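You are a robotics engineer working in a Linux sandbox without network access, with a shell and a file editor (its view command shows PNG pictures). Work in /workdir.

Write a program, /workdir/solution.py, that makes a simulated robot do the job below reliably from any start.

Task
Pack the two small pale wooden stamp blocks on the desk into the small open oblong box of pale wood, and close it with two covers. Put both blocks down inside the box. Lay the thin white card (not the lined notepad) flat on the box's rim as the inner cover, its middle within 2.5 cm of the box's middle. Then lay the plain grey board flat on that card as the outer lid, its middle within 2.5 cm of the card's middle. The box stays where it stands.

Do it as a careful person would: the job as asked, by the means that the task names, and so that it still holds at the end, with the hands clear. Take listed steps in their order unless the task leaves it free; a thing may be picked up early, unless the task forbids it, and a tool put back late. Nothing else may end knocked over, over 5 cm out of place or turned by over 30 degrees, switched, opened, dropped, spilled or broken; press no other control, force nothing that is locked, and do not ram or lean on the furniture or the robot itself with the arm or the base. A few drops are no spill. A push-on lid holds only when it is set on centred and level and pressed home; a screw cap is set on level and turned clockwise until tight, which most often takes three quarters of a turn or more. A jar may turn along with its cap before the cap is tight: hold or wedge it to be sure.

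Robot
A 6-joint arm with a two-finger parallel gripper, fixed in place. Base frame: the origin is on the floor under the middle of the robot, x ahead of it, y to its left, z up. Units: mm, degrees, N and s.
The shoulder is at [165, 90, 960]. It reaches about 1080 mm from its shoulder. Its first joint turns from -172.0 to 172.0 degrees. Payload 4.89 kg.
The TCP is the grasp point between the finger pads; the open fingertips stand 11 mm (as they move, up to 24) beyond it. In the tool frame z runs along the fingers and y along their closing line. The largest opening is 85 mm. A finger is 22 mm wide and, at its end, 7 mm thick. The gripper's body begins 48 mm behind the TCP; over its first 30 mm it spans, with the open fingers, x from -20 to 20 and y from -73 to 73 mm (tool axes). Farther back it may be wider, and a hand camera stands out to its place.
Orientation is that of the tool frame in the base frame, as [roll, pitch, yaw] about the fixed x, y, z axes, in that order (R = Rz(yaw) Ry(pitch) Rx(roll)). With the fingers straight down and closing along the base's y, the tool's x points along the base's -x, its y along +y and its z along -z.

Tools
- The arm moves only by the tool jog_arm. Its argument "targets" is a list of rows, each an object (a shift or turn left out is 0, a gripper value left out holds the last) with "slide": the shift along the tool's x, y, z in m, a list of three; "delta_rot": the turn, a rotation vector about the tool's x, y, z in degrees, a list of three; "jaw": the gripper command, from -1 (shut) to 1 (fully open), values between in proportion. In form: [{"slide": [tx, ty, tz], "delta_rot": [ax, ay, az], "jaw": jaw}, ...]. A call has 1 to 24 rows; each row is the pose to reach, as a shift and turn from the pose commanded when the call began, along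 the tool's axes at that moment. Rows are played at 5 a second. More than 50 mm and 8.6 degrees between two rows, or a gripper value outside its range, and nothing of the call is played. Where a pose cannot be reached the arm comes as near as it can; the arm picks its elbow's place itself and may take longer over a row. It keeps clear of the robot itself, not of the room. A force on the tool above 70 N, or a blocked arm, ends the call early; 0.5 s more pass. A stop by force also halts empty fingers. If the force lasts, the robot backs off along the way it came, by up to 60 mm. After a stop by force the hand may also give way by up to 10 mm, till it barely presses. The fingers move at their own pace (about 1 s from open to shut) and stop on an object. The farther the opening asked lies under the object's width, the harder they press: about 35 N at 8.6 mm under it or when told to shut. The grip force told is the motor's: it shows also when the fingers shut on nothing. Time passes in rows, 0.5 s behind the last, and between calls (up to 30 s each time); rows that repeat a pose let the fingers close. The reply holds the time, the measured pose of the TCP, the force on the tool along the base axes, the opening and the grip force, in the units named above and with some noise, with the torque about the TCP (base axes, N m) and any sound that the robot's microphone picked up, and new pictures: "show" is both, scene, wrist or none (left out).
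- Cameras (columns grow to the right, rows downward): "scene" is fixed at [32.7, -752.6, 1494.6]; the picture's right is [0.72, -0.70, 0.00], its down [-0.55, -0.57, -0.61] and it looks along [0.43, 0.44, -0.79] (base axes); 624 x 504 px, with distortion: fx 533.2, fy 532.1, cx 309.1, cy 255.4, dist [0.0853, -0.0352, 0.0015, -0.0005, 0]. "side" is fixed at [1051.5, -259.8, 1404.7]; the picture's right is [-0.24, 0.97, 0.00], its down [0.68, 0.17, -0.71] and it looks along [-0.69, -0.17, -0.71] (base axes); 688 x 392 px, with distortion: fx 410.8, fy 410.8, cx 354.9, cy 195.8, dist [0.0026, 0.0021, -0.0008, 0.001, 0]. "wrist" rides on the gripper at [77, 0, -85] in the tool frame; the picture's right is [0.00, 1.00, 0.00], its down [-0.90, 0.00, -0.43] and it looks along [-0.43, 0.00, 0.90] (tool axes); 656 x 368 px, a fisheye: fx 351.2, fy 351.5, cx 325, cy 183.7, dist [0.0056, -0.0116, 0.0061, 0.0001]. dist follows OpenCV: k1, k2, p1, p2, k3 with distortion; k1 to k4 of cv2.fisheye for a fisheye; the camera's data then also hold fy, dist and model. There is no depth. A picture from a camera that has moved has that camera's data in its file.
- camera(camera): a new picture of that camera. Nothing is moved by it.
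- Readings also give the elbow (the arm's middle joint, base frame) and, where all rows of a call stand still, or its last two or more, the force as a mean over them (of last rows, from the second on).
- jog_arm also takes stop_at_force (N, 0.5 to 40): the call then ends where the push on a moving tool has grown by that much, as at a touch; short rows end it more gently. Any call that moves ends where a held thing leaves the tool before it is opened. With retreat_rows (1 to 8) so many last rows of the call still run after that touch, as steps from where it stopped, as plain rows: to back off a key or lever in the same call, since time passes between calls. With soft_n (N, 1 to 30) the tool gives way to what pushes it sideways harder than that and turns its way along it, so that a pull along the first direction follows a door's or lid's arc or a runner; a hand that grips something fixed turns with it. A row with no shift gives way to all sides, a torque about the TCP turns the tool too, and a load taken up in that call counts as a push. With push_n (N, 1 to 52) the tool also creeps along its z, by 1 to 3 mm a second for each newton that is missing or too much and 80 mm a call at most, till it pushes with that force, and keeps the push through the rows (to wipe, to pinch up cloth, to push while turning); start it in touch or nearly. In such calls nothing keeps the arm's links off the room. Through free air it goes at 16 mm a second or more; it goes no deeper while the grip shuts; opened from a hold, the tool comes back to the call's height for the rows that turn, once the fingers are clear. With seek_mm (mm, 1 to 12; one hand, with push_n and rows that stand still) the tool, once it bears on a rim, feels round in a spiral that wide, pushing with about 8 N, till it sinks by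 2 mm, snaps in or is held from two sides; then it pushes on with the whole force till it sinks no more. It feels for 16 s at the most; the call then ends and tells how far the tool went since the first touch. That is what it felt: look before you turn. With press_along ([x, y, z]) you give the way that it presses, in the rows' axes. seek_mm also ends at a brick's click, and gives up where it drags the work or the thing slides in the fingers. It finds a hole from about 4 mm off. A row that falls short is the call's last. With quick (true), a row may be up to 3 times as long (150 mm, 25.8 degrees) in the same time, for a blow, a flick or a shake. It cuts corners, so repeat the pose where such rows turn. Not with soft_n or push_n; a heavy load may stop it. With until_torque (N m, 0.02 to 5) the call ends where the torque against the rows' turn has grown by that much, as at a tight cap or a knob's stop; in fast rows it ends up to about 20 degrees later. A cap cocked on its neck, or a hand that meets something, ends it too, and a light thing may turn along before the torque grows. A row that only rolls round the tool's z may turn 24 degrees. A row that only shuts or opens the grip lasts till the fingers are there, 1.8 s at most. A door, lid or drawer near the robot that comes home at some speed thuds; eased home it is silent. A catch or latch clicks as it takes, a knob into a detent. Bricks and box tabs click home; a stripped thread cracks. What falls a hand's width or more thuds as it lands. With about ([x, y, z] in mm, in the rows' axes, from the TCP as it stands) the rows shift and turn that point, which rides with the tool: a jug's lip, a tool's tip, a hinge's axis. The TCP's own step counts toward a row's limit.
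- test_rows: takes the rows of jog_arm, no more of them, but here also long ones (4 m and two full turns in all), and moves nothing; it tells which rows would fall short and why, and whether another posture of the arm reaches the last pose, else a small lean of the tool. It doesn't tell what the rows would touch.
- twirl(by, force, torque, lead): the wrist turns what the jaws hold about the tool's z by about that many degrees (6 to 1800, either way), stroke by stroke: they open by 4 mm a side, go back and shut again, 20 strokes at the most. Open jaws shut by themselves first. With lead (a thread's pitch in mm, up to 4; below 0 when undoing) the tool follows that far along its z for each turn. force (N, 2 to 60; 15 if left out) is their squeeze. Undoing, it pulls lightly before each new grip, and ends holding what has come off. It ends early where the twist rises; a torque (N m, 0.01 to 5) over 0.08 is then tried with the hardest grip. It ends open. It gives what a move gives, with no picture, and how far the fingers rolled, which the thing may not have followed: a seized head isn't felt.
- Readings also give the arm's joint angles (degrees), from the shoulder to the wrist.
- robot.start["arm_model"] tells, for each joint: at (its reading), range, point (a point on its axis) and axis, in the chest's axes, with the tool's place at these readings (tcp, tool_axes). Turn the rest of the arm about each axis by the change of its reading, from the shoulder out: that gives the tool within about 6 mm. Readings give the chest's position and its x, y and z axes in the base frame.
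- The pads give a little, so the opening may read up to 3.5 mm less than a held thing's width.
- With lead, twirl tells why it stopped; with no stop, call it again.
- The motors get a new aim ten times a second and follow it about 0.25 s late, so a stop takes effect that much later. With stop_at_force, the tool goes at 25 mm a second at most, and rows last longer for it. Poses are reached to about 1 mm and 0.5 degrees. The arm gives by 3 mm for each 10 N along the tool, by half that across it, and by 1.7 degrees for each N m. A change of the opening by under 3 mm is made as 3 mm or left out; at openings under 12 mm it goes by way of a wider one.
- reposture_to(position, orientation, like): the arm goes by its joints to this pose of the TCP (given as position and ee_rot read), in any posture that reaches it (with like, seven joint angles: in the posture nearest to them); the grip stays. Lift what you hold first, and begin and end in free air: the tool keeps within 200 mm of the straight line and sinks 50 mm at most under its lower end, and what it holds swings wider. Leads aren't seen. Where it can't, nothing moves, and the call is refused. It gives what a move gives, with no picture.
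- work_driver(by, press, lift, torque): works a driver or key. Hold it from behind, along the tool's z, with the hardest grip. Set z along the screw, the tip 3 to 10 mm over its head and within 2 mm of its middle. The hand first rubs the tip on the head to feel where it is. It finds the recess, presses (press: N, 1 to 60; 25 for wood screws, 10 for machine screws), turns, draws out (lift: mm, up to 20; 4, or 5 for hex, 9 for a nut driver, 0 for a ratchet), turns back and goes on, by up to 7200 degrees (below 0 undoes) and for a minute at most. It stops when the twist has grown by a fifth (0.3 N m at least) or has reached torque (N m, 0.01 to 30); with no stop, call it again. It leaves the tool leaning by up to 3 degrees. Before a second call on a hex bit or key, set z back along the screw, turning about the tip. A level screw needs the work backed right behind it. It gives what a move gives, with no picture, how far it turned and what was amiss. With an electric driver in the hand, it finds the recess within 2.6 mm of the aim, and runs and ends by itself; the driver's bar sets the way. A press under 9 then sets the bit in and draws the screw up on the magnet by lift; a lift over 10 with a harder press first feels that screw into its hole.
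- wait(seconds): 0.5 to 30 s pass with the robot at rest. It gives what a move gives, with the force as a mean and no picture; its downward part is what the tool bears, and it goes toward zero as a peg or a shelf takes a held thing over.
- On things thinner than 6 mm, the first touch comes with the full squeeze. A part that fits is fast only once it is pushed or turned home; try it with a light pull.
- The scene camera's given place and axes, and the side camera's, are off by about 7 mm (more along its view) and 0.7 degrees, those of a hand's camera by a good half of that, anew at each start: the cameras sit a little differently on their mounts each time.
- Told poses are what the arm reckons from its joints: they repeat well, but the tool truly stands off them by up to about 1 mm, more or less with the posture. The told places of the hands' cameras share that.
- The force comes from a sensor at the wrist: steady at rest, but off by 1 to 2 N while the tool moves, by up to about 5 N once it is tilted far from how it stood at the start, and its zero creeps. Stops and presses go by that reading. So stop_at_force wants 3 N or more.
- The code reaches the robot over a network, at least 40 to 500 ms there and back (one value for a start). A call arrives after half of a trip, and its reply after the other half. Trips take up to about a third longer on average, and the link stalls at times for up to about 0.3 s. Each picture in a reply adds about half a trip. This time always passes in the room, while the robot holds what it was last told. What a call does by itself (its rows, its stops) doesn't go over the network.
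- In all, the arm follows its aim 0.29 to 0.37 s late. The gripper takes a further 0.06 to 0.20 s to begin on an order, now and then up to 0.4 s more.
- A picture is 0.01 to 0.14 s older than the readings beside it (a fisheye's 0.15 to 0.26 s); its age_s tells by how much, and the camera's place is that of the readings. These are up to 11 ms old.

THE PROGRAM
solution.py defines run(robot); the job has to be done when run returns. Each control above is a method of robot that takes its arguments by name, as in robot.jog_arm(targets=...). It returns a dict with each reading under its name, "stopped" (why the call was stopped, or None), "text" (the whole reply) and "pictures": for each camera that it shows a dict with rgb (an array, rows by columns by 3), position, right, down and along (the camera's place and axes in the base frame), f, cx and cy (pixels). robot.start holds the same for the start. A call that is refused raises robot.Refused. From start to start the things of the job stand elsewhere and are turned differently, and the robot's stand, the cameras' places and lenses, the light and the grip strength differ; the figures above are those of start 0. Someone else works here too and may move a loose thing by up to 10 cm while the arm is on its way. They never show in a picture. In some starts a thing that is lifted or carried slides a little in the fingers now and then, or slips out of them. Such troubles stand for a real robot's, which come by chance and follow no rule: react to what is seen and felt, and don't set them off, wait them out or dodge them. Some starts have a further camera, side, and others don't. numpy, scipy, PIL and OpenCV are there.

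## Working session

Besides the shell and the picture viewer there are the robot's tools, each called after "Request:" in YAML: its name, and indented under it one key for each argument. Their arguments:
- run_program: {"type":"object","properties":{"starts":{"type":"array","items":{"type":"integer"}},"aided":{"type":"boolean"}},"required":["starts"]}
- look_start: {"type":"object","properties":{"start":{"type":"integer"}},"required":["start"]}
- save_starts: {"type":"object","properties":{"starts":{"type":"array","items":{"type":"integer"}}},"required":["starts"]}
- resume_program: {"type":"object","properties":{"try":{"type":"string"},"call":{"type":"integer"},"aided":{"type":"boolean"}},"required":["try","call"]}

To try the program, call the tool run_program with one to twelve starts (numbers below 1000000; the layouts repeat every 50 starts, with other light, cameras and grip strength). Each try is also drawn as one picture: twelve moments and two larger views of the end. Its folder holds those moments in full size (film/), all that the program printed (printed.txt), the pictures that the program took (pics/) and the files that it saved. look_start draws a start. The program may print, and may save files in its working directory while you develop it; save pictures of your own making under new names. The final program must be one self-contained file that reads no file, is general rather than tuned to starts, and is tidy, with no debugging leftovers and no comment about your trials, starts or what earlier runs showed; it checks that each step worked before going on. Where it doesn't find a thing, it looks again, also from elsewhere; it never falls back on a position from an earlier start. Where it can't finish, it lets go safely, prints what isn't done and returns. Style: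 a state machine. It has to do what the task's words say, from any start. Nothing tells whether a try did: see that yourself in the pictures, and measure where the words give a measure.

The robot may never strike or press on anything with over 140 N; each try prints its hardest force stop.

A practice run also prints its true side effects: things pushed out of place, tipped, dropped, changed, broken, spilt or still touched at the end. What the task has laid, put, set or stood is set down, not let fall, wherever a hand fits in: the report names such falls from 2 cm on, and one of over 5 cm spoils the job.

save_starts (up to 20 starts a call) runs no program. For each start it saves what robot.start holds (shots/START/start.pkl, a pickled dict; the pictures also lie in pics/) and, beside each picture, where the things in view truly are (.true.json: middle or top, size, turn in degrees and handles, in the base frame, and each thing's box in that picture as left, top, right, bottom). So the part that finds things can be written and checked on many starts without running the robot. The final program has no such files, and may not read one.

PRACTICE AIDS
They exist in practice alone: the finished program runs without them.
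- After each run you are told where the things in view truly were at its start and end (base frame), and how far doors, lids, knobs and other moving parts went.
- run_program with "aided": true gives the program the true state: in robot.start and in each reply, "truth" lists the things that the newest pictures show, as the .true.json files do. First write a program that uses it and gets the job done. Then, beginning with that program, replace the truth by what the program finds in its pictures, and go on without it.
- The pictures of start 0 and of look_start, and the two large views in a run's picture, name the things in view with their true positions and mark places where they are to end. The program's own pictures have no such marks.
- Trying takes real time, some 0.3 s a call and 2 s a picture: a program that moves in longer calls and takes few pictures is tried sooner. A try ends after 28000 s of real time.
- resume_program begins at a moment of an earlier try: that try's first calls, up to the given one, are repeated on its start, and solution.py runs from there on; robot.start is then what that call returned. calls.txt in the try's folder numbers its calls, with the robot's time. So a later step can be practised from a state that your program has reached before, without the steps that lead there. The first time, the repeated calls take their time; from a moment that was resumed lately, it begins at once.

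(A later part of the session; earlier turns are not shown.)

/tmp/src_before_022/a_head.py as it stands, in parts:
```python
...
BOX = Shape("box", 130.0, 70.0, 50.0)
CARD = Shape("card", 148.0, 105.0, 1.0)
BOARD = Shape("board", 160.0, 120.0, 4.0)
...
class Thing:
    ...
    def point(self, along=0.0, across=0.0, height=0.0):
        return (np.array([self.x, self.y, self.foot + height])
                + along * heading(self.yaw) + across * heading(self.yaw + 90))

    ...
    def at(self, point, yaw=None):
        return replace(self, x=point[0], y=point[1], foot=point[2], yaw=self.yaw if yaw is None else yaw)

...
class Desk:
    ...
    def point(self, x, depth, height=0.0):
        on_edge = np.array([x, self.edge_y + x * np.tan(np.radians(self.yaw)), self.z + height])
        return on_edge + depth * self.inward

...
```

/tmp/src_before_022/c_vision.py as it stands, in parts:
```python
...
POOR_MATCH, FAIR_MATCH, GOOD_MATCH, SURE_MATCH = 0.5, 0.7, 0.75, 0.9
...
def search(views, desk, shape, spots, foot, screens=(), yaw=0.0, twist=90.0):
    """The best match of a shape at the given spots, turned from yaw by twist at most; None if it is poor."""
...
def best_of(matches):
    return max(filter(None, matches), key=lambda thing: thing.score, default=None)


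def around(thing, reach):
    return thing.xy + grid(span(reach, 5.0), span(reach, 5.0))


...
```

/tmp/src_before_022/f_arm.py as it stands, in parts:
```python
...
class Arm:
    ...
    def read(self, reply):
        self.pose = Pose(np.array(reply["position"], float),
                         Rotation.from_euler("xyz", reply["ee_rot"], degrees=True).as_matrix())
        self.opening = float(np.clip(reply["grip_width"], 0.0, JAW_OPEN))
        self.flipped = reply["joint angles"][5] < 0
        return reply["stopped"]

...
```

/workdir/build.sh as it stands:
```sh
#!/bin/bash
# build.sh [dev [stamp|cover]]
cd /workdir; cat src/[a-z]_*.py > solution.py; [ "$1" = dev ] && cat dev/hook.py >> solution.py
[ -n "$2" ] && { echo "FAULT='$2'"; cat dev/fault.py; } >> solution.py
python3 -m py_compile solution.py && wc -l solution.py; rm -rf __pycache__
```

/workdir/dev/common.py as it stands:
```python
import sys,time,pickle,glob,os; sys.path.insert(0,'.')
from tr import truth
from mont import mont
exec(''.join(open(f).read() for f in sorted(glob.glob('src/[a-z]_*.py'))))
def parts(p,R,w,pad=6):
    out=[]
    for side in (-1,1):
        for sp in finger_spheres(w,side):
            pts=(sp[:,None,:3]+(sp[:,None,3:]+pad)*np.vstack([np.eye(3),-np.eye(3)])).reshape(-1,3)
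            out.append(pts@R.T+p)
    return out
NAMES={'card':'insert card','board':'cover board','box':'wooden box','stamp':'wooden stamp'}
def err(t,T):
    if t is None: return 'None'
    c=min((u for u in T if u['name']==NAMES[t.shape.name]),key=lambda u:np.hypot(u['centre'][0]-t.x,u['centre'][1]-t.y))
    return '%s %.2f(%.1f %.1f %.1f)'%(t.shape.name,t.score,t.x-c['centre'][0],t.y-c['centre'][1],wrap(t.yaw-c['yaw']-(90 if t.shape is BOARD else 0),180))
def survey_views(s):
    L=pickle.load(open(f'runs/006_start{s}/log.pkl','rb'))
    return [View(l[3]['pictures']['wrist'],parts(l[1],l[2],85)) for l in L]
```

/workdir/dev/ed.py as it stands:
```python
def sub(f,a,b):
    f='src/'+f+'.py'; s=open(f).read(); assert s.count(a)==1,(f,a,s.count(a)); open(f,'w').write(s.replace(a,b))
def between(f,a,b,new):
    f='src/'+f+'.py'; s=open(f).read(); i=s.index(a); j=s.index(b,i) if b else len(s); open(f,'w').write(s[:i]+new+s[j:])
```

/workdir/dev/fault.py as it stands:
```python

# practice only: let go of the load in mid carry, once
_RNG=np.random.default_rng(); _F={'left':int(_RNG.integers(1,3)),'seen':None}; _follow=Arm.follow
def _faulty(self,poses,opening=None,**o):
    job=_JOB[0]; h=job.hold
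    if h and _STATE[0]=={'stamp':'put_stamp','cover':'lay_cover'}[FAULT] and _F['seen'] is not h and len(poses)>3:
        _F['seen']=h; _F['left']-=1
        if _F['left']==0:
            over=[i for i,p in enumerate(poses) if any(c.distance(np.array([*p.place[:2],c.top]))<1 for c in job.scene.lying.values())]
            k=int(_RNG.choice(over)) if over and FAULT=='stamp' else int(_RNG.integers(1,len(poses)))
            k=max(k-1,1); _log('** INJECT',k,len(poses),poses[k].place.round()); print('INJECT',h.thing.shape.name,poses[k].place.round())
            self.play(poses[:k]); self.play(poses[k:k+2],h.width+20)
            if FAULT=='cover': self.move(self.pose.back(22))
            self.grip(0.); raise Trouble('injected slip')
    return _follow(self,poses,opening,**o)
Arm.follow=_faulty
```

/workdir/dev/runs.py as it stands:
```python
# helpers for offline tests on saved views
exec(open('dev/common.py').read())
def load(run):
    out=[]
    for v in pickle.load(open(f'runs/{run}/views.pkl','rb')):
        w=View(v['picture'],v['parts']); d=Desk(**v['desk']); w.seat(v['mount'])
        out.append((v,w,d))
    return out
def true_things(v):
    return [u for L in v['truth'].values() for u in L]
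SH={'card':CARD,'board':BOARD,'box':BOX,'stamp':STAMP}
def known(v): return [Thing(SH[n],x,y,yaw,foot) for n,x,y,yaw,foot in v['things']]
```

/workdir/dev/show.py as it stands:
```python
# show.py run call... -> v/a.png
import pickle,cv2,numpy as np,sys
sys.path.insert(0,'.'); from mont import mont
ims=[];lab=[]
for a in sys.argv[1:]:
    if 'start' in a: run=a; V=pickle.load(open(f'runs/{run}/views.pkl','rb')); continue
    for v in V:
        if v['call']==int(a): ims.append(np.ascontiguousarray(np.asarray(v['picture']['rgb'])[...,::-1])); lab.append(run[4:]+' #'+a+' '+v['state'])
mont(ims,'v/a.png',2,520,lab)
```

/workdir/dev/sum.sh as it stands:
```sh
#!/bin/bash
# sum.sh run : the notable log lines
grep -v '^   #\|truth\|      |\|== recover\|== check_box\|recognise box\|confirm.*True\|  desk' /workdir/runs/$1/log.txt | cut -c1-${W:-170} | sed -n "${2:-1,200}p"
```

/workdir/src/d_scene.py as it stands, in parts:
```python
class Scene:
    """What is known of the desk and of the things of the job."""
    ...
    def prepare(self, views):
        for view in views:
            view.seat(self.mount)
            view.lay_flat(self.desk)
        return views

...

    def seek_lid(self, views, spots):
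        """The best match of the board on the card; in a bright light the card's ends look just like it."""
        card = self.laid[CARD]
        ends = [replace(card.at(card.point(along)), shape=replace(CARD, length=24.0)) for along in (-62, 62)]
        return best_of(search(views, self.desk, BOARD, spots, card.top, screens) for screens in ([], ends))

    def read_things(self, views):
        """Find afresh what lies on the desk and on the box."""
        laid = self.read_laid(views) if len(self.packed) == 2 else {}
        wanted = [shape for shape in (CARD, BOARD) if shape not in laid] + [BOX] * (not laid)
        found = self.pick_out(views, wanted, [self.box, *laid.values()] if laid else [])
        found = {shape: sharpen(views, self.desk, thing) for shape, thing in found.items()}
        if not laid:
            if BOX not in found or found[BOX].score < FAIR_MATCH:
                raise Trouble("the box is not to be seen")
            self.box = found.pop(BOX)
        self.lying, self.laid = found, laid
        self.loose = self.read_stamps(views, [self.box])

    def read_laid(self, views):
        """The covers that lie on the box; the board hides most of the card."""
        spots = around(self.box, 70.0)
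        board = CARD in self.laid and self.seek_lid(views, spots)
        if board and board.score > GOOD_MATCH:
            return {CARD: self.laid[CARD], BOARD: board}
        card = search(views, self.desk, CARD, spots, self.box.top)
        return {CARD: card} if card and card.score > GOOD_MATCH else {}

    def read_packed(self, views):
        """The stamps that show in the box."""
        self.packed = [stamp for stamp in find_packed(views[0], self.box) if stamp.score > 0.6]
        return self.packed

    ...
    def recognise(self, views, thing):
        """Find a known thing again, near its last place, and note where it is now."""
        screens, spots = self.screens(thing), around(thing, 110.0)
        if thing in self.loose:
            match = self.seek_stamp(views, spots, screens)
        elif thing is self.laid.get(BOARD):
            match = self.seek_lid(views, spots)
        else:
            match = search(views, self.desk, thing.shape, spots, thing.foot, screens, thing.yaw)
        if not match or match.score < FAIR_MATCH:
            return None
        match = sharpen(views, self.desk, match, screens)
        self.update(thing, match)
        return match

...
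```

```bash
cd /workdir && cat > dev/j3.py <<'EOF'
exec(open('dev/runs.py').read())
from multiprocessing import Pool
def one(run):
    out=[]
    try: V=load(run)
    except Exception as e: return out
    groups=[]; 
    for v,w,d in V:
        K=known(v)
        if not any(t.shape is CARD and t.foot>d.z+20 for t in K): continue
        if v['state']=='check_cover': groups.append([(v,w,d)])
        elif v['state']=='survey':
            if groups and groups[-1][0][0]['state']=='survey' and len(groups[-1])<5: groups[-1].append((v,w,d))
            else: groups.append([(v,w,d)])
    for g in groups[:6]:
        v,w,d=g[-1]; K=known(v); box=[t for t in K if t.shape is BOX][0]
        s=Scene(); s.desk=d; s.mount=v['mount']; s.box=box
        s.laid={t.shape:t for t in K if t.shape in (CARD,BOARD) and t.foot>d.z+20}
        W=s.prepare([x[1] for x in g]); on=[u for u in true_things(v) if u['name']=='cover board'][0]['centre'][2]>770
        m=s.seek_lid(W,around(box,70)); o=search(W,d,CARD,around(box,70),box.top)
        out.append((on,(m.score if m else 0),(o.score if o else 0),run,v['call'],v['state'],len(g)))
    return out
if __name__=='__main__':
    runs=sorted(os.path.basename(p) for p in glob.glob('runs/0[12]*_start*') if os.path.basename(p)[:3] in('014','015','017','018','019','020','021'))
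    with Pool(2) as P: R=sum(P.map(one,runs),[])
    for on in (True,False):
        L=sorted([r for r in R if r[0]==on],key=lambda r:(r[1]-r[2])*(1 if on else -1)); print('board on' if on else 'board off',len(L))
        for r in L[:8]+[r for r in L[8:] if r[5]=='survey']: print('  lid %.2f card %.2f'%r[1:3],*r[3:])
EOF
python3 dev/j3.py
```

```text
board on 60
  lid 0.00 card 0.00 017_start28 142 survey 5
  lid 0.83 card 0.55 015_start25 181 check_cover 1
  lid 0.81 card 0.52 014_start5 122 check_cover 1
  lid 0.85 card 0.56 014_start7 121 check_cover 1
  lid 0.84 card 0.55 021_start80 203 check_cover 1
  lid 0.85 card 0.55 019_start55 131 check_cover 1
  lid 0.84 card 0.55 015_start20 173 check_cover 1
  lid 0.83 card 0.53 020_start69 124 check_cover 1
  lid 0.84 card 0.00 017_start29 166 survey 5
  lid 0.86 card 0.00 021_start89 241 survey 5
board off 58
  lid 0.74 card 0.87 018_start51 111 check_cover 1
  lid 0.78 card 0.93 017_start36 161 check_cover 1
  lid 0.76 card 0.91 018_start60 93 check_cover 1
  lid 0.76 card 0.92 019_start55 93 check_cover 1
  lid 0.75 card 0.91 018_start53 107 check_cover 1
  lid 0.77 card 0.93 021_start80 166 check_cover 1
  lid 0.75 card 0.92 019_start85 116 check_cover 1
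  lid 0.78 card 0.95 020_start88 129 check_cover 1
  lid 0.00 card 0.89 017_start32 142 survey 5
```

```bash
cd /workdir && cat > /tmp/e2.py <<'EOF'
exec(open('dev/ed.py').read())
between('d_scene','    def seek_lid(','    def read_things(','''    def seek_top_cover(self, views, spots):
        """The best match of the bare card on the box or of the board on the card."""
        matches, card = [search(views, self.desk, CARD, spots, self.box.top)], self.laid.get(CARD)
        if card:    # its ends stand out under the board, and in a bright light they look just like it
            ends = [replace(card.at(card.point(along)), shape=replace(CARD, length=24.0)) for along in (-62, 62)]
            matches += [search(views, self.desk, BOARD, spots, card.top, screens) for screens in ([], ends)]
        return best_of(matches)

''')
between('d_scene','    def read_laid(','    def read_packed(','''    def read_laid(self, views):
        """The covers that lie on the box; the board hides most of the card."""
        top = self.seek_top_cover(views, around(self.box, 70.0))
        if not top or top.score < GOOD_MATCH:
            return {}
        return {CARD: top} if top.shape is CARD else {CARD: self.laid[CARD], BOARD: top}

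''')
sub('d_scene',"""        elif thing is self.laid.get(BOARD):
            match = self.seek_lid(views, spots)
""","""        elif thing in self.laid.values():
            match = self.seek_top_cover(views, spots)
""")
sub('d_scene',"""        if not match or match.score < FAIR_MATCH:
            return None
        match = sharpen""","""        if not match or match.score < FAIR_MATCH or match.shape.name != thing.shape.name:
            return None
        match = sharpen""")
EOF
python3 /tmp/e2.py
cat > dev/j4.py <<'EOF'
exec(open('dev/runs.py').read())
from multiprocessing import Pool
def one(run):
    out=[]
    try: V=load(run)
    except Exception as e: return out
    for v,w,d in V:
        if v['state']!='check_cover': continue
        K=known(v); box=[t for t in K if t.shape is BOX][0]
        s=Scene(); s.desk=d; s.mount=v['mount']; s.box=box
        s.laid={t.shape:t for t in K if t.shape in (CARD,BOARD) and t.foot>d.z+20}
        s.prepare([w]); t=s.laid.get(BOARD) or s.laid[CARD]
        m=s.recognise([w],t); e=err(m,true_things(v))
        out.append((m.score if m else 0,e,run,v['call']))
    return out
if __name__=='__main__':
    runs=sorted(os.path.basename(p) for p in glob.glob('runs/0[12]*_start*') if os.path.basename(p)[:3] in('014','015','017','018','019','020','021'))
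    with Pool(2) as P: R=sum(P.map(one,runs),[])
    print(len(R)); print(*sorted(R)[:8],sep='\n')
    import re
    E=np.array([[float(x) for x in re.search(r'\((.*)\)',r[1]).group(1).split()] for r in R if r[0]]); print(np.sort(np.hypot(E[:,0],E[:,1]))[-6:])
EOF
python3 dev/j4.py; ./build.sh; python3 dev/lint.py; ./build.sh dev
```

```text
114
(0.8151012502965472, 'board 0.82(1.4 -0.3 0.5)', '014_start5', 122)
(0.8168934541089194, 'board 0.82(1.0 -0.1 0.2)', '018_start56', 154)
(0.8184157982468605, 'board 0.82(-1.5 1.3 -0.2)', '021_start89', 227)
(0.8218030956174646, 'board 0.82(-0.2 1.5 0.1)', '014_start6', 144)
(0.8266908043906803, 'board 0.83(0.6 0.7 -0.0)', '020_start69', 124)
(0.8281117965068135, 'board 0.83(-1.7 0.6 -0.5)', '017_start34', 333)
(0.8317324859755381, 'board 0.83(1.0 0.2 0.3)', '015_start25', 181)
(0.8364500589668751, 'board 0.84(-0.6 0.9 0.2)', '021_start77', 210)
[2.73130006 2.7784888  2.97321375 3.00832179 3.08706981 3.42052628]
1764 solution.py
once: ['numpy', 'map_desk', 'survey', 'check_box', 'make_room', 'take_stamp', 'put_stamp', 'slide_cover', 'take_cover', 'lay_cover', 'check_cover', 'retake_cover', 'recover']
long [] trailing []
[]
1857 solution.py
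```

Request:
run_program:
  starts: [75,89,81,82,84,86,125,139,106,115]
  aided: true

```text
start 75: the program ran to its end; ended at 369 s after 135 calls; force stops 0; side effects: none; picture: runs/022_start75/film.png
truly, at the start (base frame, mm): wooden stamp middle [520.0, -574.0, 746.0], turned 67.0 degrees; wooden box middle [658.0, -521.0, 760.0], turned 5.0 degrees; wooden stamp middle [265.0, -462.0, 746.0], turned 117.0 degrees; insert card middle [418.0, -550.0, 735.0], turned 0.0 degrees; cane desk top top [50.0, -745.0, 735.0], turned 0.0 degrees; cover board middle [68.0, -523.0, 737.0], turned 0.0 degrees; file folder middle [-82.0, -594.0, 987.0], turned -3.0 degrees; desk lamp shade middle [636.0, -644.0, 923.0], turned to -0.0 degrees (shut 0.0, open 50.0); file folder middle [-98.0, -599.0, 984.0], turned -3.0 degrees
truly, at the end (base frame, mm): wooden stamp middle [680.0, -520.0, 751.0], turned 96.0 degrees; wooden box middle [658.0, -521.0, 760.0], turned 5.0 degrees; wooden stamp middle [620.0, -524.0, 751.0], turned 94.0 degrees; insert card middle [656.0, -517.0, 785.0], turned 5.0 degrees; cane desk top top [50.0, -745.0, 735.0], turned 0.0 degrees; cover board middle [654.0, -514.0, 788.0], turned 5.0 degrees; desk lamp shade middle [636.0, -644.0, 923.0], turned to -0.0 degrees (shut 0.0, open 50.0)
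truly, parts that move: desk lamp shade turns from 0 (shut) to 50 (open) degrees: -0 at the start, -0 to -0 on the way, -0 at the end; desk lamp button slides from 0 (shut) to 2 (open) mm: -0 at the start, -0 to -0 on the way, -0 at the end; keyboard delete key slides from 0 (shut) to 2 (open) mm: -0 at the start, -0 to -0 on the way, -0 at the end; keyboard zero key slides from 0 (shut) to 2 (open) mm: -0 at the start, -0 to -0 on the way, -0 at the end; keyboard dash key slides from 0 (shut) to 2 (open) mm: -0 at the start, -0 to -0 on the way, -0 at the end; keyboard nine key slides from 0 (shut) to 2 (open) mm: -0 at the start, -0 to -0 on the way, -0 at the end; keyboard p key slides from 0 (shut) to 2 (open) mm: -0 at the start, -0 to -0 on the way, -0 at the end; keyboard eight key slides from 0 (shut) to 2 (open) mm: -0 at the start, -0 to -0 on the way, -0 at the end
Done.
MD CB TS PS CB MR CB TS PS CB SC SC TC LC CC SC SC SC TC LC CC | t 369 calls 135 pics 29 real 523

start 89: the program ran to its end; ended at 356 s after 143 calls; force stops 0; side effects: none; picture: runs/022_start89/film.png
truly, at the start (base frame, mm): wooden stamp middle [533.0, -602.0, 746.0], turned -84.0 degrees; wooden box middle [642.0, -512.0, 760.0], turned 5.0 degrees; wooden stamp middle [474.0, -621.0, 746.0], turned -95.0 degrees; insert card middle [356.0, -598.0, 735.0], turned 0.0 degrees; cane desk top top [100.0, -745.0, 735.0], turned 0.0 degrees; cover board middle [82.0, -491.0, 737.0], turned 0.0 degrees
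truly, at the end (base frame, mm): wooden stamp middle [620.0, -513.0, 751.0], turned -85.0 degrees; wooden box middle [642.0, -512.0, 760.0], turned 5.0 degrees; wooden stamp middle [678.0, -508.0, 751.0], turned -84.0 degrees; insert card middle [643.0, -506.0, 785.0], turned 5.0 degrees; cane desk top top [100.0, -745.0, 735.0], turned 0.0 degrees; cover board middle [641.0, -502.0, 788.0], turned 5.0 degrees; desk lamp shade middle [686.0, -644.0, 923.0], turned to -0.0 degrees (shut 0.0, open 50.0)
truly, parts that move: desk lamp shade turns from 0 (shut) to 50 (open) degrees: -0 at the start, -0 to -0 on the way, -0 at the end; desk lamp button slides from 0 (shut) to 2 (open) mm: -0 at the start, -0 to -0 on the way, -0 at the end; keyboard delete key slides from 0 (shut) to 2 (open) mm: -0 at the start, -0 to -0 on the way, -0 at the end; keyboard dash key slides from 0 (shut) to 2 (open) mm: -0 at the start, -0 to -0 on the way, -0 at the end; keyboard enter key slides from 0 (shut) to 2 (open) mm: -0 at the start, -0 to -0 on the way, -0 at the end; keyboard zero key slides from 0 (shut) to 2 (open) mm: -0 at the start, -0 to -0 on the way, -0 at the end; keyboard p key slides from 0 (shut) to 2 (open) mm: -0 at the start, -0 to -0 on the way, -0 at the end; keyboard nine key slides from 0 (shut) to 2 (open) mm: -0 at the start, -0 to -0 on the way, -0 at the end
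Done.
MD CB TS PS CB MR CB TS PS CB SC SC SC TC LC CC SC SC SC TC LC CC | t 356 calls 143 pics 31 real 530

start 81: the program ran to its end; ended at 436 s after 146 calls; force stops 0; side effects: none; picture: runs/022_start81/film.png
truly, at the start (base frame, mm): wooden stamp middle [621.0, -582.0, 746.0], turned 146.0 degrees; wooden box middle [741.0, -460.0, 760.0], turned 5.0 degrees; wooden stamp middle [313.0, -591.0, 746.0], turned 11.0 degrees; insert card middle [492.0, -501.0, 735.0], turned 0.0 degrees; cane desk top top [100.0, -695.0, 735.0], turned 0.0 degrees; cover board middle [160.0, -517.0, 737.0], turned 0.0 degrees; desk lamp shade middle [686.0, -594.0, 923.0], turned to -0.0 degrees (shut 0.0, open 50.0)
truly, at the end (base frame, mm): wooden stamp middle [759.0, -458.0, 751.0], turned 95.0 degrees; wooden box middle [741.0, -460.0, 760.0], turned 5.0 degrees; wooden stamp middle [701.0, -463.0, 751.0], turned 94.0 degrees; insert card middle [740.0, -454.0, 785.0], turned 5.0 degrees; cane desk top top [100.0, -695.0, 735.0], turned 0.0 degrees; cover board middle [742.0, -450.0, 788.0], turned 9.0 degrees; desk lamp shade middle [686.0, -594.0, 923.0], turned to -0.0 degrees (shut 0.0, open 50.0)
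truly, parts that move: desk lamp shade turns from 0 (shut) to 50 (open) degrees: -0 at the start, -0 to -0 on the way, -0 at the end; desk lamp button slides from 0 (shut) to 2 (open) mm: -0 at the start, -0 to -0 on the way, -0 at the end; keyboard delete key slides from 0 (shut) to 2 (open) mm: -0 at the start, -0 to -0 on the way, -0 at the end; keyboard zero key slides from 0 (shut) to 2 (open) mm: -0 at the start, -0 to -0 on the way, -0 at the end; keyboard dash key slides from 0 (shut) to 2 (open) mm: -0 at the start, -0 to -0 on the way, -0 at the end; keyboard nine key slides from 0 (shut) to 2 (open) mm: -0 at the start, -0 to -0 on the way, -0 at the end; keyboard p key slides from 0 (shut) to 2 (open) mm: -0 at the start, -0 to -0 on the way, -0 at the end; keyboard enter key slides from 0 (shut) to 2 (open) mm: -0 at the start, -0 to -0 on the way, -0 at the end
Done.
MD CB TS PS CB MR CB TS PS TS PS CB SC SC TC LC CC SC SC SC TC LC CC | t 436 calls 146 pics 31 real 605

start 82: the program ran to its end; ended at 474 s after 172 calls; force stops 0; side effects: none; picture: runs/022_start82/film.png
truly, at the start (base frame, mm): wooden stamp middle [561.0, -630.0, 746.0], turned 167.0 degrees; wooden box middle [754.0, -509.0, 760.0], turned 5.0 degrees; wooden stamp middle [423.0, -586.0, 746.0], turned -176.0 degrees; insert card middle [583.0, -534.0, 735.0], turned 0.0 degrees; cane desk top top [100.0, -745.0, 735.0], turned 0.0 degrees; cover board middle [136.0, -584.0, 737.0], turned 0.0 degrees; file folder middle [-32.0, -594.0, 987.0], turned -3.0 degrees; file folder middle [-48.0, -599.0, 984.0], turned -3.0 degrees; spiral notebook middle [-64.0, -603.0, 977.0], turned -3.0 degrees; sketchbook middle [-80.0, -609.0, 962.0], turned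 -3.0 degrees; journal middle [-96.0, -609.0, 962.0], turned -3.0 degrees; planner middle [-122.0, -607.0, 959.0], turned -3.0 degrees; book middle [-146.0, -621.0, 942.0], turned -3.0 degrees; file folder middle [-195.0, -588.0, 987.0], turned -3.0 degrees; book middle [-170.0, -620.0, 944.0], turned -3.0 degrees; padded envelope middle [-210.0, -588.0, 984.0], turned -3.0 degrees
truly, at the end (base frame, mm): wooden stamp middle [772.0, -508.0, 751.0], turned 94.0 degrees; wooden box middle [754.0, -509.0, 760.0], turned 5.0 degrees; wooden stamp middle [714.0, -513.0, 751.0], turned 94.0 degrees; insert card middle [754.0, -503.0, 785.0], turned 5.0 degrees; cane desk top top [100.0, -745.0, 735.0], turned 0.0 degrees; cover board middle [754.0, -499.0, 788.0], turned 5.0 degrees; desk lamp shade middle [686.0, -644.0, 923.0], turned to -0.0 degrees (shut 0.0, open 50.0)
truly, parts that move: desk lamp shade turns from 0 (shut) to 50 (open) degrees: -0 at the start, -0 to -0 on the way, -0 at the end; desk lamp button slides from 0 (shut) to 2 (open) mm: -0 at the start, -0 to -0 on the way, -0 at the end; keyboard delete key slides from 0 (shut) to 2 (open) mm: -0 at the start, -0 to -0 on the way, -0 at the end; keyboard dash key slides from 0 (shut) to 2 (open) mm: -0 at the start, -0 to -0 on the way, -0 at the end; keyboard zero key slides from 0 (shut) to 2 (open) mm: -0 at the start, -0 to -0 on the way, -0 at the end; keyboard enter key slides from 0 (shut) to 2 (open) mm: -0 at the start, -0 to -0 on the way, -0 at the end; keyboard p key slides from 0 (shut) to 2 (open) mm: -0 at the start, -0 to -0 on the way, -0 at the end; keyboard nine key slides from 0 (shut) to 2 (open) mm: -0 at the start, -0 to -0 on the way, -0 at the end
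PUT_STAMP: the stamp met something on its way down
Done.
MD CB TS TS PS R S CB TS PS CB MR CB TS PS CB SC SC TC LC CC SC SC SC TC LC CC | t 474 calls 172 pics 41 real 681

start 84: the program ran to its end; ended at 411 s after 147 calls; force stops 0; side effects: none; picture: runs/022_start84/film.png
truly, at the start (base frame, mm): wooden stamp middle [492.0, -537.0, 746.0], turned -83.0 degrees; wooden box middle [841.0, -452.0, 760.0], turned 5.0 degrees; wooden stamp middle [319.0, -578.0, 746.0], turned 156.0 degrees; insert card middle [632.0, -502.0, 735.0], turned 0.0 degrees; cane desk top top [150.0, -695.0, 735.0], turned 0.0 degrees; cover board middle [165.0, -500.0, 737.0], turned 0.0 degrees; file folder middle [18.0, -544.0, 987.0], turned -3.0 degrees; file folder middle [2.0, -549.0, 984.0], turned -3.0 degrees; spiral notebook middle [-14.0, -553.0, 977.0], turned -3.0 degrees; sketchbook middle [-30.0, -559.0, 962.0], turned -3.0 degrees; journal middle [-46.0, -559.0, 962.0], turned -3.0 degrees; planner middle [-72.0, -557.0, 959.0], turned -3.0 degrees; book middle [-96.0, -571.0, 942.0], turned -3.0 degrees
truly, at the end (base frame, mm): wooden stamp middle [859.0, -449.0, 751.0], turned 94.0 degrees; wooden box middle [841.0, -452.0, 760.0], turned 5.0 degrees; wooden stamp middle [802.0, -456.0, 751.0], turned 94.0 degrees; insert card middle [839.0, -449.0, 785.0], turned 5.0 degrees; cane desk top top [150.0, -695.0, 735.0], turned 0.0 degrees; cover board middle [837.0, -443.0, 788.0], turned 9.0 degrees; desk lamp shade middle [736.0, -594.0, 923.0], turned to -0.0 degrees (shut 0.0, open 50.0)
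truly, parts that move: desk lamp shade turns from 0 (shut) to 50 (open) degrees: -0 at the start, -0 to -0 on the way, -0 at the end; desk lamp button slides from 0 (shut) to 2 (open) mm: -0 at the start, -0 to -0 on the way, -0 at the end; keyboard delete key slides from 0 (shut) to 2 (open) mm: -0 at the start, -0 to -0 on the way, -0 at the end; keyboard zero key slides from 0 (shut) to 2 (open) mm: -0 at the start, -0 to -0 on the way, -0 at the end; keyboard dash key slides from 0 (shut) to 2 (open) mm: -0 at the start, -0 to -0 on the way, -0 at the end; keyboard nine key slides from 0 (shut) to 2 (open) mm: -0 at the start, -0 to -0 on the way, -0 at the end; keyboard p key slides from 0 (shut) to 2 (open) mm: -0 at the start, -0 to -0 on the way, -0 at the end; keyboard eight key slides from 0 (shut) to 2 (open) mm: -0 at the start, -0 to -0 on the way, -0 at the end
Done.
MD CB TS PS CB MR CB TS PS CB SC SC SC TC LC CC SC SC SC TC LC CC | t 411 calls 147 pics 31 real 579

start 86: the program ran to its end; ended at 422 s after 179 calls; force stops 0; side effects: none; picture: runs/022_start86/film.png
truly, at the start (base frame, mm): wooden stamp middle [566.0, -659.0, 746.0], turned 5.0 degrees; wooden box middle [610.0, -494.0, 760.0], turned 5.0 degrees; wooden stamp middle [303.0, -619.0, 746.0], turned -115.0 degrees; insert card middle [391.0, -502.0, 735.0], turned 0.0 degrees; cane desk top top [50.0, -745.0, 735.0], turned 0.0 degrees; cover board middle [64.0, -553.0, 737.0], turned 0.0 degrees; file folder middle [-82.0, -594.0, 987.0], turned -3.0 degrees; file folder middle [-98.0, -599.0, 984.0], turned -3.0 degrees; spiral notebook middle [-114.0, -603.0, 977.0], turned -3.0 degrees; sketchbook middle [-130.0, -609.0, 962.0], turned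 -3.0 degrees; journal middle [-146.0, -609.0, 962.0], turned -3.0 degrees; planner middle [-172.0, -607.0, 959.0], turned -3.0 degrees; book middle [-196.0, -621.0, 942.0], turned -3.0 degrees
truly, at the end (base frame, mm): wooden stamp middle [592.0, -496.0, 751.0], turned -85.0 degrees; wooden box middle [611.0, -494.0, 760.0], turned 5.0 degrees; wooden stamp middle [650.0, -489.0, 751.0], turned -84.0 degrees; insert card middle [609.0, -490.0, 785.0], turned 4.0 degrees; cane desk top top [50.0, -745.0, 735.0], turned 0.0 degrees; cover board middle [609.0, -487.0, 788.0], turned 4.0 degrees; desk lamp shade middle [636.0, -644.0, 923.0], turned to -0.0 degrees (shut 0.0, open 50.0)
truly, parts that move: desk lamp shade turns from 0 (shut) to 50 (open) degrees: -0 at the start, -0 to -0 on the way, -0 at the end; desk lamp button slides from 0 (shut) to 2 (open) mm: -0 at the start, -0 to -0 on the way, -0 at the end; keyboard delete key slides from 0 (shut) to 2 (open) mm: -0 at the start, -0 to -0 on the way, -0 at the end; keyboard dash key slides from 0 (shut) to 2 (open) mm: -0 at the start, -0 to -0 on the way, -0 at the end; keyboard zero key slides from 0 (shut) to 2 (open) mm: -0 at the start, -0 to -0 on the way, -0 at the end; keyboard enter key slides from 0 (shut) to 2 (open) mm: -0 at the start, -0 to -0 on the way, -0 at the end; keyboard p key slides from 0 (shut) to 2 (open) mm: -0 at the start, -0 to -0 on the way, -0 at the end; keyboard nine key slides from 0 (shut) to 2 (open) mm: -0 at the start, -0 to -0 on the way, -0 at the end
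PUT_STAMP: the arm was stopped: stopped in row 11: the held thing left the tool; the commanded pose is now the measured one
Done.
MD CB TS PS R S CB TS PS CB MR CB TS PS TS PS CB SC SC TC LC CC SC SC SC SC TC LC CC | t 422 calls 179 pics 41 real 597

start 125: the program ran to its end; ended at 352 s after 144 calls; force stops 0; side effects: none; picture: runs/022_start125/film.png
truly, at the start (base frame, mm): wooden stamp middle [520.0, -574.0, 746.0], turned 67.0 degrees; wooden box middle [658.0, -521.0, 760.0], turned 5.0 degrees; wooden stamp middle [265.0, -462.0, 746.0], turned 117.0 degrees; insert card middle [418.0, -550.0, 735.0], turned 0.0 degrees; cane desk top top [50.0, -745.0, 735.0], turned 0.0 degrees; cover board middle [68.0, -523.0, 737.0], turned 0.0 degrees; file folder middle [-82.0, -594.0, 987.0], turned -3.0 degrees; file folder middle [-98.0, -599.0, 984.0], turned -3.0 degrees; spiral notebook middle [-114.0, -603.0, 977.0], turned -3.0 degrees; sketchbook middle [-130.0, -609.0, 962.0], turned -3.0 degrees; journal middle [-146.0, -609.0, 962.0], turned -3.0 degrees; planner middle [-172.0, -607.0, 959.0], turned -3.0 degrees; file folder middle [-245.0, -588.0, 987.0], turned -3.0 degrees; book middle [-220.0, -620.0, 944.0], turned -3.0 degrees; ring binder middle [-296.0, -586.0, 977.0], turned -3.0 degrees; acrylic file sorter middle [-215.0, -585.0, 862.0], turned -3.0 degrees
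truly, at the end (base frame, mm): wooden stamp middle [679.0, -520.0, 751.0], turned 95.0 degrees; wooden box middle [657.0, -521.0, 760.0], turned 5.0 degrees; wooden stamp middle [620.0, -524.0, 751.0], turned 94.0 degrees; insert card middle [657.0, -517.0, 785.0], turned 5.0 degrees; cane desk top top [50.0, -745.0, 735.0], turned 0.0 degrees; cover board middle [656.0, -512.0, 788.0], turned 4.0 degrees; desk lamp shade middle [636.0, -644.0, 923.0], turned to -0.0 degrees (shut 0.0, open 50.0)
truly, parts that move: desk lamp shade turns from 0 (shut) to 50 (open) degrees: -0 at the start, -0 to -0 on the way, -0 at the end; desk lamp button slides from 0 (shut) to 2 (open) mm: -0 at the start, -0 to -0 on the way, -0 at the end; keyboard delete key slides from 0 (shut) to 2 (open) mm: -0 at the start, -0 to -0 on the way, -0 at the end; keyboard zero key slides from 0 (shut) to 2 (open) mm: -0 at the start, -0 to -0 on the way, -0 at the end; keyboard dash key slides from 0 (shut) to 2 (open) mm: -0 at the start, -0 to -0 on the way, -0 at the end; keyboard nine key slides from 0 (shut) to 2 (open) mm: -0 at the start, -0 to -0 on the way, -0 at the end; keyboard p key slides from 0 (shut) to 2 (open) mm: -0 at the start, -0 to -0 on the way, -0 at the end; keyboard eight key slides from 0 (shut) to 2 (open) mm: -0 at the start, -0 to -0 on the way, -0 at the end
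Done.
MD CB TS PS CB MR CB TS PS CB SC SC SC TC LC CC SC SC SC TC LC CC | t 352 calls 144 pics 31 real 505

start 139: the program ran to its end; ended at 343 s after 143 calls; force stops 0; side effects: none; picture: runs/022_start139/film.png
truly, at the start (base frame, mm): wooden stamp middle [533.0, -602.0, 746.0], turned -84.0 degrees; wooden box middle [642.0, -512.0, 760.0], turned 5.0 degrees; wooden stamp middle [474.0, -621.0, 746.0], turned -95.0 degrees; insert card middle [356.0, -598.0, 735.0], turned 0.0 degrees; cane desk top top [100.0, -745.0, 735.0], turned 0.0 degrees; cover board middle [82.0, -491.0, 737.0], turned 0.0 degrees; file folder middle [-32.0, -594.0, 987.0], turned -3.0 degrees; file folder middle [-48.0, -599.0, 984.0], turned -3.0 degrees; spiral notebook middle [-64.0, -603.0, 977.0], turned -3.0 degrees; journal middle [-96.0, -609.0, 962.0], turned -3.0 degrees; planner middle [-122.0, -607.0, 959.0], turned -3.0 degrees; book middle [-170.0, -620.0, 944.0], turned -3.0 degrees; acrylic file sorter middle [-165.0, -585.0, 862.0], turned -3.0 degrees; file folder middle [-195.0, -588.0, 987.0], turned -3.0 degrees; padded envelope middle [-210.0, -588.0, 984.0], turned -3.0 degrees; small box middle [-111.0, -666.0, 758.0], turned -2.0 degrees
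truly, at the end (base frame, mm): wooden stamp middle [621.0, -513.0, 751.0], turned -85.0 degrees; wooden box middle [642.0, -512.0, 760.0], turned 5.0 degrees; wooden stamp middle [680.0, -508.0, 751.0], turned -84.0 degrees; insert card middle [642.0, -506.0, 785.0], turned 5.0 degrees; cane desk top top [100.0, -745.0, 735.0], turned 0.0 degrees; cover board middle [642.0, -503.0, 788.0], turned 5.0 degrees; desk lamp shade middle [686.0, -644.0, 923.0], turned to -0.0 degrees (shut 0.0, open 50.0)
truly, parts that move: desk lamp shade turns from 0 (shut) to 50 (open) degrees: -0 at the start, -0 to -0 on the way, -0 at the end; desk lamp button slides from 0 (shut) to 2 (open) mm: -0 at the start, -0 to -0 on the way, -0 at the end; keyboard delete key slides from 0 (shut) to 2 (open) mm: -0 at the start, -0 to -0 on the way, -0 at the end; keyboard dash key slides from 0 (shut) to 2 (open) mm: -0 at the start, -0 to -0 on the way, -0 at the end; keyboard enter key slides from 0 (shut) to 2 (open) mm: -0 at the start, -0 to -0 on the way, -0 at the end; keyboard zero key slides from 0 (shut) to 2 (open) mm: -0 at the start, -0 to -0 on the way, -0 at the end; keyboard p key slides from 0 (shut) to 2 (open) mm: -0 at the start, -0 to -0 on the way, -0 at the end; keyboard nine key slides from 0 (shut) to 2 (open) mm: -0 at the start, -0 to -0 on the way, -0 at the end
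Done.
MD CB TS PS CB MR CB TS PS CB SC SC SC TC LC CC SC SC SC TC LC CC | t 343 calls 143 pics 31 real 483

start 106: the program ran to its end; ended at 332 s after 133 calls; force stops 0; side effects: none; picture: runs/022_start106/film.png
truly, at the start (base frame, mm): wooden stamp middle [480.0, -542.0, 746.0], turned -5.0 degrees; wooden box middle [841.0, -527.0, 760.0], turned 5.0 degrees; wooden stamp middle [282.0, -644.0, 746.0], turned -97.0 degrees; insert card middle [659.0, -512.0, 735.0], turned 0.0 degrees; cane desk top top [150.0, -745.0, 735.0], turned 0.0 degrees; cover board middle [161.0, -517.0, 737.0], turned 0.0 degrees; file folder middle [18.0, -594.0, 987.0], turned -3.0 degrees; file folder middle [2.0, -599.0, 984.0], turned -3.0 degrees; spiral notebook middle [-14.0, -603.0, 977.0], turned -3.0 degrees; sketchbook middle [-30.0, -609.0, 962.0], turned -3.0 degrees; journal middle [-46.0, -609.0, 962.0], turned -3.0 degrees; planner middle [-72.0, -607.0, 959.0], turned -3.0 degrees; book middle [-96.0, -621.0, 942.0], turned -3.0 degrees; book middle [-120.0, -620.0, 944.0], turned -3.0 degrees; file folder middle [-145.0, -588.0, 987.0], turned -3.0 degrees; acrylic file sorter middle [-115.0, -585.0, 862.0], turned -3.0 degrees
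truly, at the end (base frame, mm): wooden stamp middle [859.0, -523.0, 751.0], turned 95.0 degrees; wooden box middle [841.0, -527.0, 760.0], turned 5.0 degrees; wooden stamp middle [801.0, -531.0, 751.0], turned -86.0 degrees; insert card middle [839.0, -522.0, 785.0], turned 5.0 degrees; cane desk top top [150.0, -745.0, 735.0], turned 0.0 degrees; cover board middle [839.0, -517.0, 788.0], turned 5.0 degrees; desk lamp shade middle [736.0, -644.0, 923.0], turned to -0.0 degrees (shut 0.0, open 50.0)
truly, parts that move: desk lamp shade turns from 0 (shut) to 50 (open) degrees: -0 at the start, -0 to -0 on the way, -0 at the end; keyboard delete key slides from 0 (shut) to 2 (open) mm: -0 at the start, -0 to -0 on the way, -0 at the end; keyboard zero key slides from 0 (shut) to 2 (open) mm: -0 at the start, -0 to -0 on the way, -0 at the end; keyboard dash key slides from 0 (shut) to 2 (open) mm: -0 at the start, -0 to -0 on the way, -0 at the end; keyboard nine key slides from 0 (shut) to 2 (open) mm: -0 at the start, -0 to -0 on the way, -0 at the end; desk lamp button slides from 0 (shut) to 2 (open) mm: -0 at the start, -0 to -0 on the way, -0 at the end; keyboard eight key slides from 0 (shut) to 2 (open) mm: -0 at the start, -0 to -0 on the way, -0 at the end; keyboard p key slides from 0 (shut) to 2 (open) mm: -0 at the start, -0 to -0 on the way, -0 at the end
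Done.
MD CB TS PS CB MR CB TS PS CB SC SC TC LC CC SC SC SC TC LC CC | t 332 calls 133 pics 29 real 502

start 115: the program ran to its end; ended at 373 s after 146 calls; force stops 0; side effects: none; picture: runs/022_start115/film.png
truly, at the start (base frame, mm): wooden stamp middle [564.0, -612.0, 746.0], turned -174.0 degrees; wooden box middle [699.0, -523.0, 760.0], turned 5.0 degrees; wooden stamp middle [389.0, -603.0, 746.0], turned 132.0 degrees; insert card middle [408.0, -451.0, 735.0], turned 0.0 degrees; cane desk top top [50.0, -745.0, 735.0], turned 0.0 degrees; cover board middle [139.0, -496.0, 737.0], turned 0.0 degrees; desk lamp shade middle [636.0, -644.0, 923.0], turned to -0.0 degrees (shut 0.0, open 50.0)
truly, at the end (base frame, mm): wooden stamp middle [716.0, -521.0, 751.0], turned 95.0 degrees; wooden box middle [699.0, -523.0, 760.0], turned 5.0 degrees; wooden stamp middle [659.0, -526.0, 751.0], turned 94.0 degrees; insert card middle [699.0, -517.0, 785.0], turned 5.0 degrees; cane desk top top [50.0, -745.0, 735.0], turned 0.0 degrees; cover board middle [699.0, -513.0, 788.0], turned 4.0 degrees; desk lamp shade middle [636.0, -644.0, 923.0], turned to -0.0 degrees (shut 0.0, open 50.0)
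truly, parts that move: desk lamp shade turns from 0 (shut) to 50 (open) degrees: -0 at the start, -0 to -0 on the way, -0 at the end; desk lamp button slides from 0 (shut) to 2 (open) mm: -0 at the start, -0 to -0 on the way, -0 at the end; keyboard delete key slides from 0 (shut) to 2 (open) mm: -0 at the start, -0 to -0 on the way, -0 at the end; keyboard zero key slides from 0 (shut) to 2 (open) mm: -0 at the start, -0 to -0 on the way, -0 at the end; keyboard dash key slides from 0 (shut) to 2 (open) mm: -0 at the start, -0 to -0 on the way, -0 at the end; keyboard nine key slides from 0 (shut) to 2 (open) mm: -0 at the start, -0 to -0 on the way, -0 at the end; keyboard p key slides from 0 (shut) to 2 (open) mm: -0 at the start, -0 to -0 on the way, -0 at the end; keyboard eight key slides from 0 (shut) to 2 (open) mm: -0 at the start, -0 to -0 on the way, -0 at the end
Done.
MD CB TS PS CB MR CB TS PS TS PS CB SC SC TC LC CC SC SC SC TC LC CC | t 373 calls 146 pics 31 real 538
```

```bash
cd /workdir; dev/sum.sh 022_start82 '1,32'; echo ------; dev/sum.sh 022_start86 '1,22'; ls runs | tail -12
```

```text
== map_desk call 0 t 0.0
  things box@(753,-509,735,y5) s0.92 e(-1.0 0.0 -0.0) board@(134,-583,735,y-90) s0.96 e(-2.4 1.3 -0.1) card@(581,-534,735,y0) s0.89 e(-1.8 -0.1 0.0) stamp@(421,-584,735,y
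  recal [-2.8 -1.7  4.5  0.1 -0.2  0.1] z 734.5832192447006 box@(752,-509,735,y5) s0.92 e(-1.7 0.4 -0.0) board@(134,-583,735,y-90) s0.96 e(-2.1 1.1 -0.1) card@(581,-534,7
  packed
== take_stamp call 23 t 72.3
  recognise stamp stamp@(421,-586,735,y4) s0.98 e(-1.8 0.4 0.3)
   plan_stamp Pinch(quarter=2, lean=0, shift=0.0, skew=0, play=16, tumble=False)
** MOVED wooden stamp ([465.0, -523.0, 746.0], -169.0, 0) from ([423.0, -586.0, 746.0], -176.0, 0) take_stamp # 27
  confirm stamp False
== take_stamp call 28 t 83.6
  recognise stamp None
  recognise stamp stamp@(470,-520,736,y11) s1.14 e(5.0 3.5 -0.3)
   plan_stamp Pinch(quarter=2, lean=0, shift=0.0, skew=0, play=16, tumble=False)
** SLID wooden stamp take_stamp # 39 [ 5.2 -0.1  0.1] ([466.0, -522.0, 811.0], -169.0, 1)
== put_stamp call 39 t 109.1
!! Trouble('the stamp met something on its way down')
== survey call 48 t 134.9
  things box@(752,-508,735,y5) s0.93 e(-1.6 0.7 -0.1) board@(134,-583,735,y-90) s0.96 e(-2.3 0.9 -0.1) card@(581,-534,735,y0) s0.90 e(-1.8 -0.0 0.0) stamp@(463,-519,735,y
  packed
== take_stamp call 61 t 175.8
  recognise stamp stamp@(464,-520,735,y11) s1.00 e(-1.0 0.1 0.3)
   plan_stamp Pinch(quarter=2, lean=0, shift=0.0, skew=0, play=16, tumble=False)
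== put_stamp call 70 t 196.1
  packed stamp@(743,-511,740,y95) s1.00 e(-1.8 -0.5 -0.1)
== make_room call 78 t 216.9
  packed stamp@(715,-513,740,y95) s0.92 e(0.7 -0.1 0.9)
== take_stamp call 86 t 238.5
  recognise stamp stamp@(560,-629,735,y-14) s0.98 e(-1.4 0.6 -0.7)
   plan_stamp Pinch(quarter=2, lean=14, shift=0.0, skew=0, play=16, tumble=False)
== put_stamp call 95 t 261.3
  packed stamp@(770,-508,740,y90) s1.00 e(-1.9 -0.4 -4.1) stamp@(715,-513,740,y90) s0.93 e(0.8 -0.1 -4.1)
== slide_cover call 103 t 284.1
------
== map_desk call 0 t 0.0
  things box@(611,-494,735,y5) s0.94 e(1.0 0.0 0.0) board@(64,-553,735,y90) s0.98 e(-0.2 -0.4 -0.0) card@(392,-503,735,y0) s0.95 e(0.9 -0.6 0.1) stamp@(302,-617,735,y66) 
  recal [-2.2  0.9  5.   0.1 -0.5  0. ] z 735.0832192447006 box@(611,-494,735,y5) s0.94 e(1.0 0.1 0.1) board@(65,-553,735,y90) s0.98 e(0.6 -0.4 -0.1) card@(392,-503,735,y
  packed
== take_stamp call 23 t 60.0
  recognise stamp stamp@(304,-619,735,y65) s0.99 e(0.7 -0.1 0.1)
   plan_stamp Pinch(quarter=0, lean=0, shift=0.0, skew=0, play=16, tumble=False)
== put_stamp call 32 t 76.2
** SLID wooden stamp put_stamp # 33 [-26.8 -41.1  68.3] ([451.0, -544.0, 747.0], -100.0, 0)
!! Trouble('the arm was stopped: stopped in row 11: the held thing left the tool; the commanded pose is now the measured one')
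== survey call 34 t 80.0
  things box@(611,-494,735,y5) s0.96 e(0.6 0.1 0.1) board@(64,-554,735,y90) s0.97 e(0.3 -0.5 -0.1) card@(392,-502,735,y0) s0.86 e(0.8 -0.7 0.3) stamp@(451,-545,736,y81) s
  packed
== take_stamp call 47 t 124.1
  recognise stamp stamp@(452,-544,736,y81) s1.19 e(0.8 -0.4 0.5)
   plan_stamp Pinch(quarter=0, lean=0, shift=0.0, skew=0, play=16, tumble=False)
== put_stamp call 56 t 140.7
  packed stamp@(617,-494,740,y90) s1.00 e(0.2 -0.5 -5.9)
== make_room call 64 t 158.7
  packed stamp@(650,-491,740,y95) s1.00 e(0.0 -1.9 -1.0)
== take_stamp call 72 t 179.5
  recognise stamp stamp@(567,-659,735,y4) s0.99 e(0.8 0.4 -0.5)
021_start80
021_start89
022_start106
022_start115
022_start125
022_start139
022_start75
022_start81
022_start82
022_start84
022_start86
022_start89
```

```bash
cd /workdir && sed -n '/call 28 t/,/== survey/p' runs/022_start82/log.txt | cut -c1-190; python3 dev/show.py 022_start82 30 32
```

```text
== take_stamp call 28 t 83.6
   #29 jog n16  t89 p[421.2, -617.6, 867.0] F[1.0, 0.0, -1.3] w85.2 q[-70, 37, 81, 118, 90, 19] 
   #30 camera
  recognise stamp None
   #31 jog n15  t94 p[453.6, -584.9, 867.7] F[0.2, -0.4, -0.9] w85.2 q[-67, 36, 83, 119, 89, -66] 
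   #32 camera
  recognise stamp stamp@(470,-520,736,y11) s1.14 e(5.0 3.5 -0.3)
   plan_stamp Pinch(quarter=2, lean=0, shift=0.0, skew=0, play=16, tumble=False)
   #33 jog n2  t97 p[453.6, -584.8, 867.7] F[0.1, -0.2, -0.9] w50.0 q[-67, 36, 83, 119, 89, -66] 
   #34 jog n5  t99 p[469.3, -520.2, 832.9] F[0.2, -1.0, -1.1] w50.0 q[-63, 33, 93, 127, 89, -74] 
   #35 camera
  confirm stamp True
   #36 jog n2  t101 p[470.9, -519.8, 816.4] F[0.5, -0.7, -0.5] w50.0 q[-63, 35, 94, 129, 89, -74] 
   #37 jog n14 {'stop_at_force': 4.0} t104 p[469.3, -519.0, 767.2] F[0.1, -0.1, -0.2] w50.0 q[-63, 39, 95, 135, 90, -73] 
   #38 jog n2  t106 p[469.3, -519.1, 767.4] F[-0.1, 0.2, -0.2] w34.0 q[-63, 39, 95, 135, 90, -73] 
      truth wooden stamp ([465.0, -520.0, 747.0], -170.0, 0)
   #39 jog n9  t109 p[470.4, -520.7, 831.4] F[0.6, -0.7, -2.1] w34.0 q[-63, 34, 93, 127, 89, -74] 
** SLID wooden stamp take_stamp # 39 [ 5.2 -0.1  0.1] ([466.0, -522.0, 811.0], -169.0, 1)
== put_stamp call 39 t 109.1
   #40 jog n17  t114 p[747.0, -508.4, 836.5] F[0.2, 0.6, -0.7] w34.0 q[-45, 59, 44, 103, 90, 39] 
   #41 camera
      truth wooden stamp ([747.0, -504.0, 816.0], 95.0, 0)
  confirm box True
   #42 jog n24 {'stop_at_force': 3.0} t117 p[746.7, -508.2, 813.6] F[-0.2, -0.1, -1.1] w34.0 q[-45, 60, 46, 106, 90, 40] stopped in row 12: the force on the tool changed by as much 
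!! Trouble('the stamp met something on its way down')
== recover call 42 t 117.2
   #43 jog n2  t118 p[746.7, -508.2, 814.0] F[-0.1, 0.1, -1.0] w34.0 q[-45, 60, 46, 106, 90, 40] 
   #44 jog n4 {'stop_at_force': 15.0} t120 p[747.0, -508.5, 829.0] F[0.5, 0.3, -0.6] w34.0 q[-45, 59, 45, 104, 90, 40] 
   #45 jog n17  t125 p[468.6, -519.6, 831.7] F[1.8, 0.1, -1.9] w34.0 q[-63, 33, 93, 128, 90, -73] 
   #46 jog n18 {'stop_at_force': 4.0} t129 p[469.6, -519.4, 767.9] F[-0.4, -0.2, -0.3] w34.0 q[-63, 39, 95, 135, 90, -73] 
   #47 jog n2  t131 p[469.6, -519.4, 767.9] F[-0.1, -0.2, -0.1] w45.5 q[-63, 39, 95, 135, 90, -73] 
   #48 jog n14 {'stop_at_force': 15.0} t135 p[469.6, -518.9, 832.5] F[0.2, -0.5, -1.2] w45.5 q[-63, 33, 93, 127, 89, -73] 
== survey call 48 t 134.9
```

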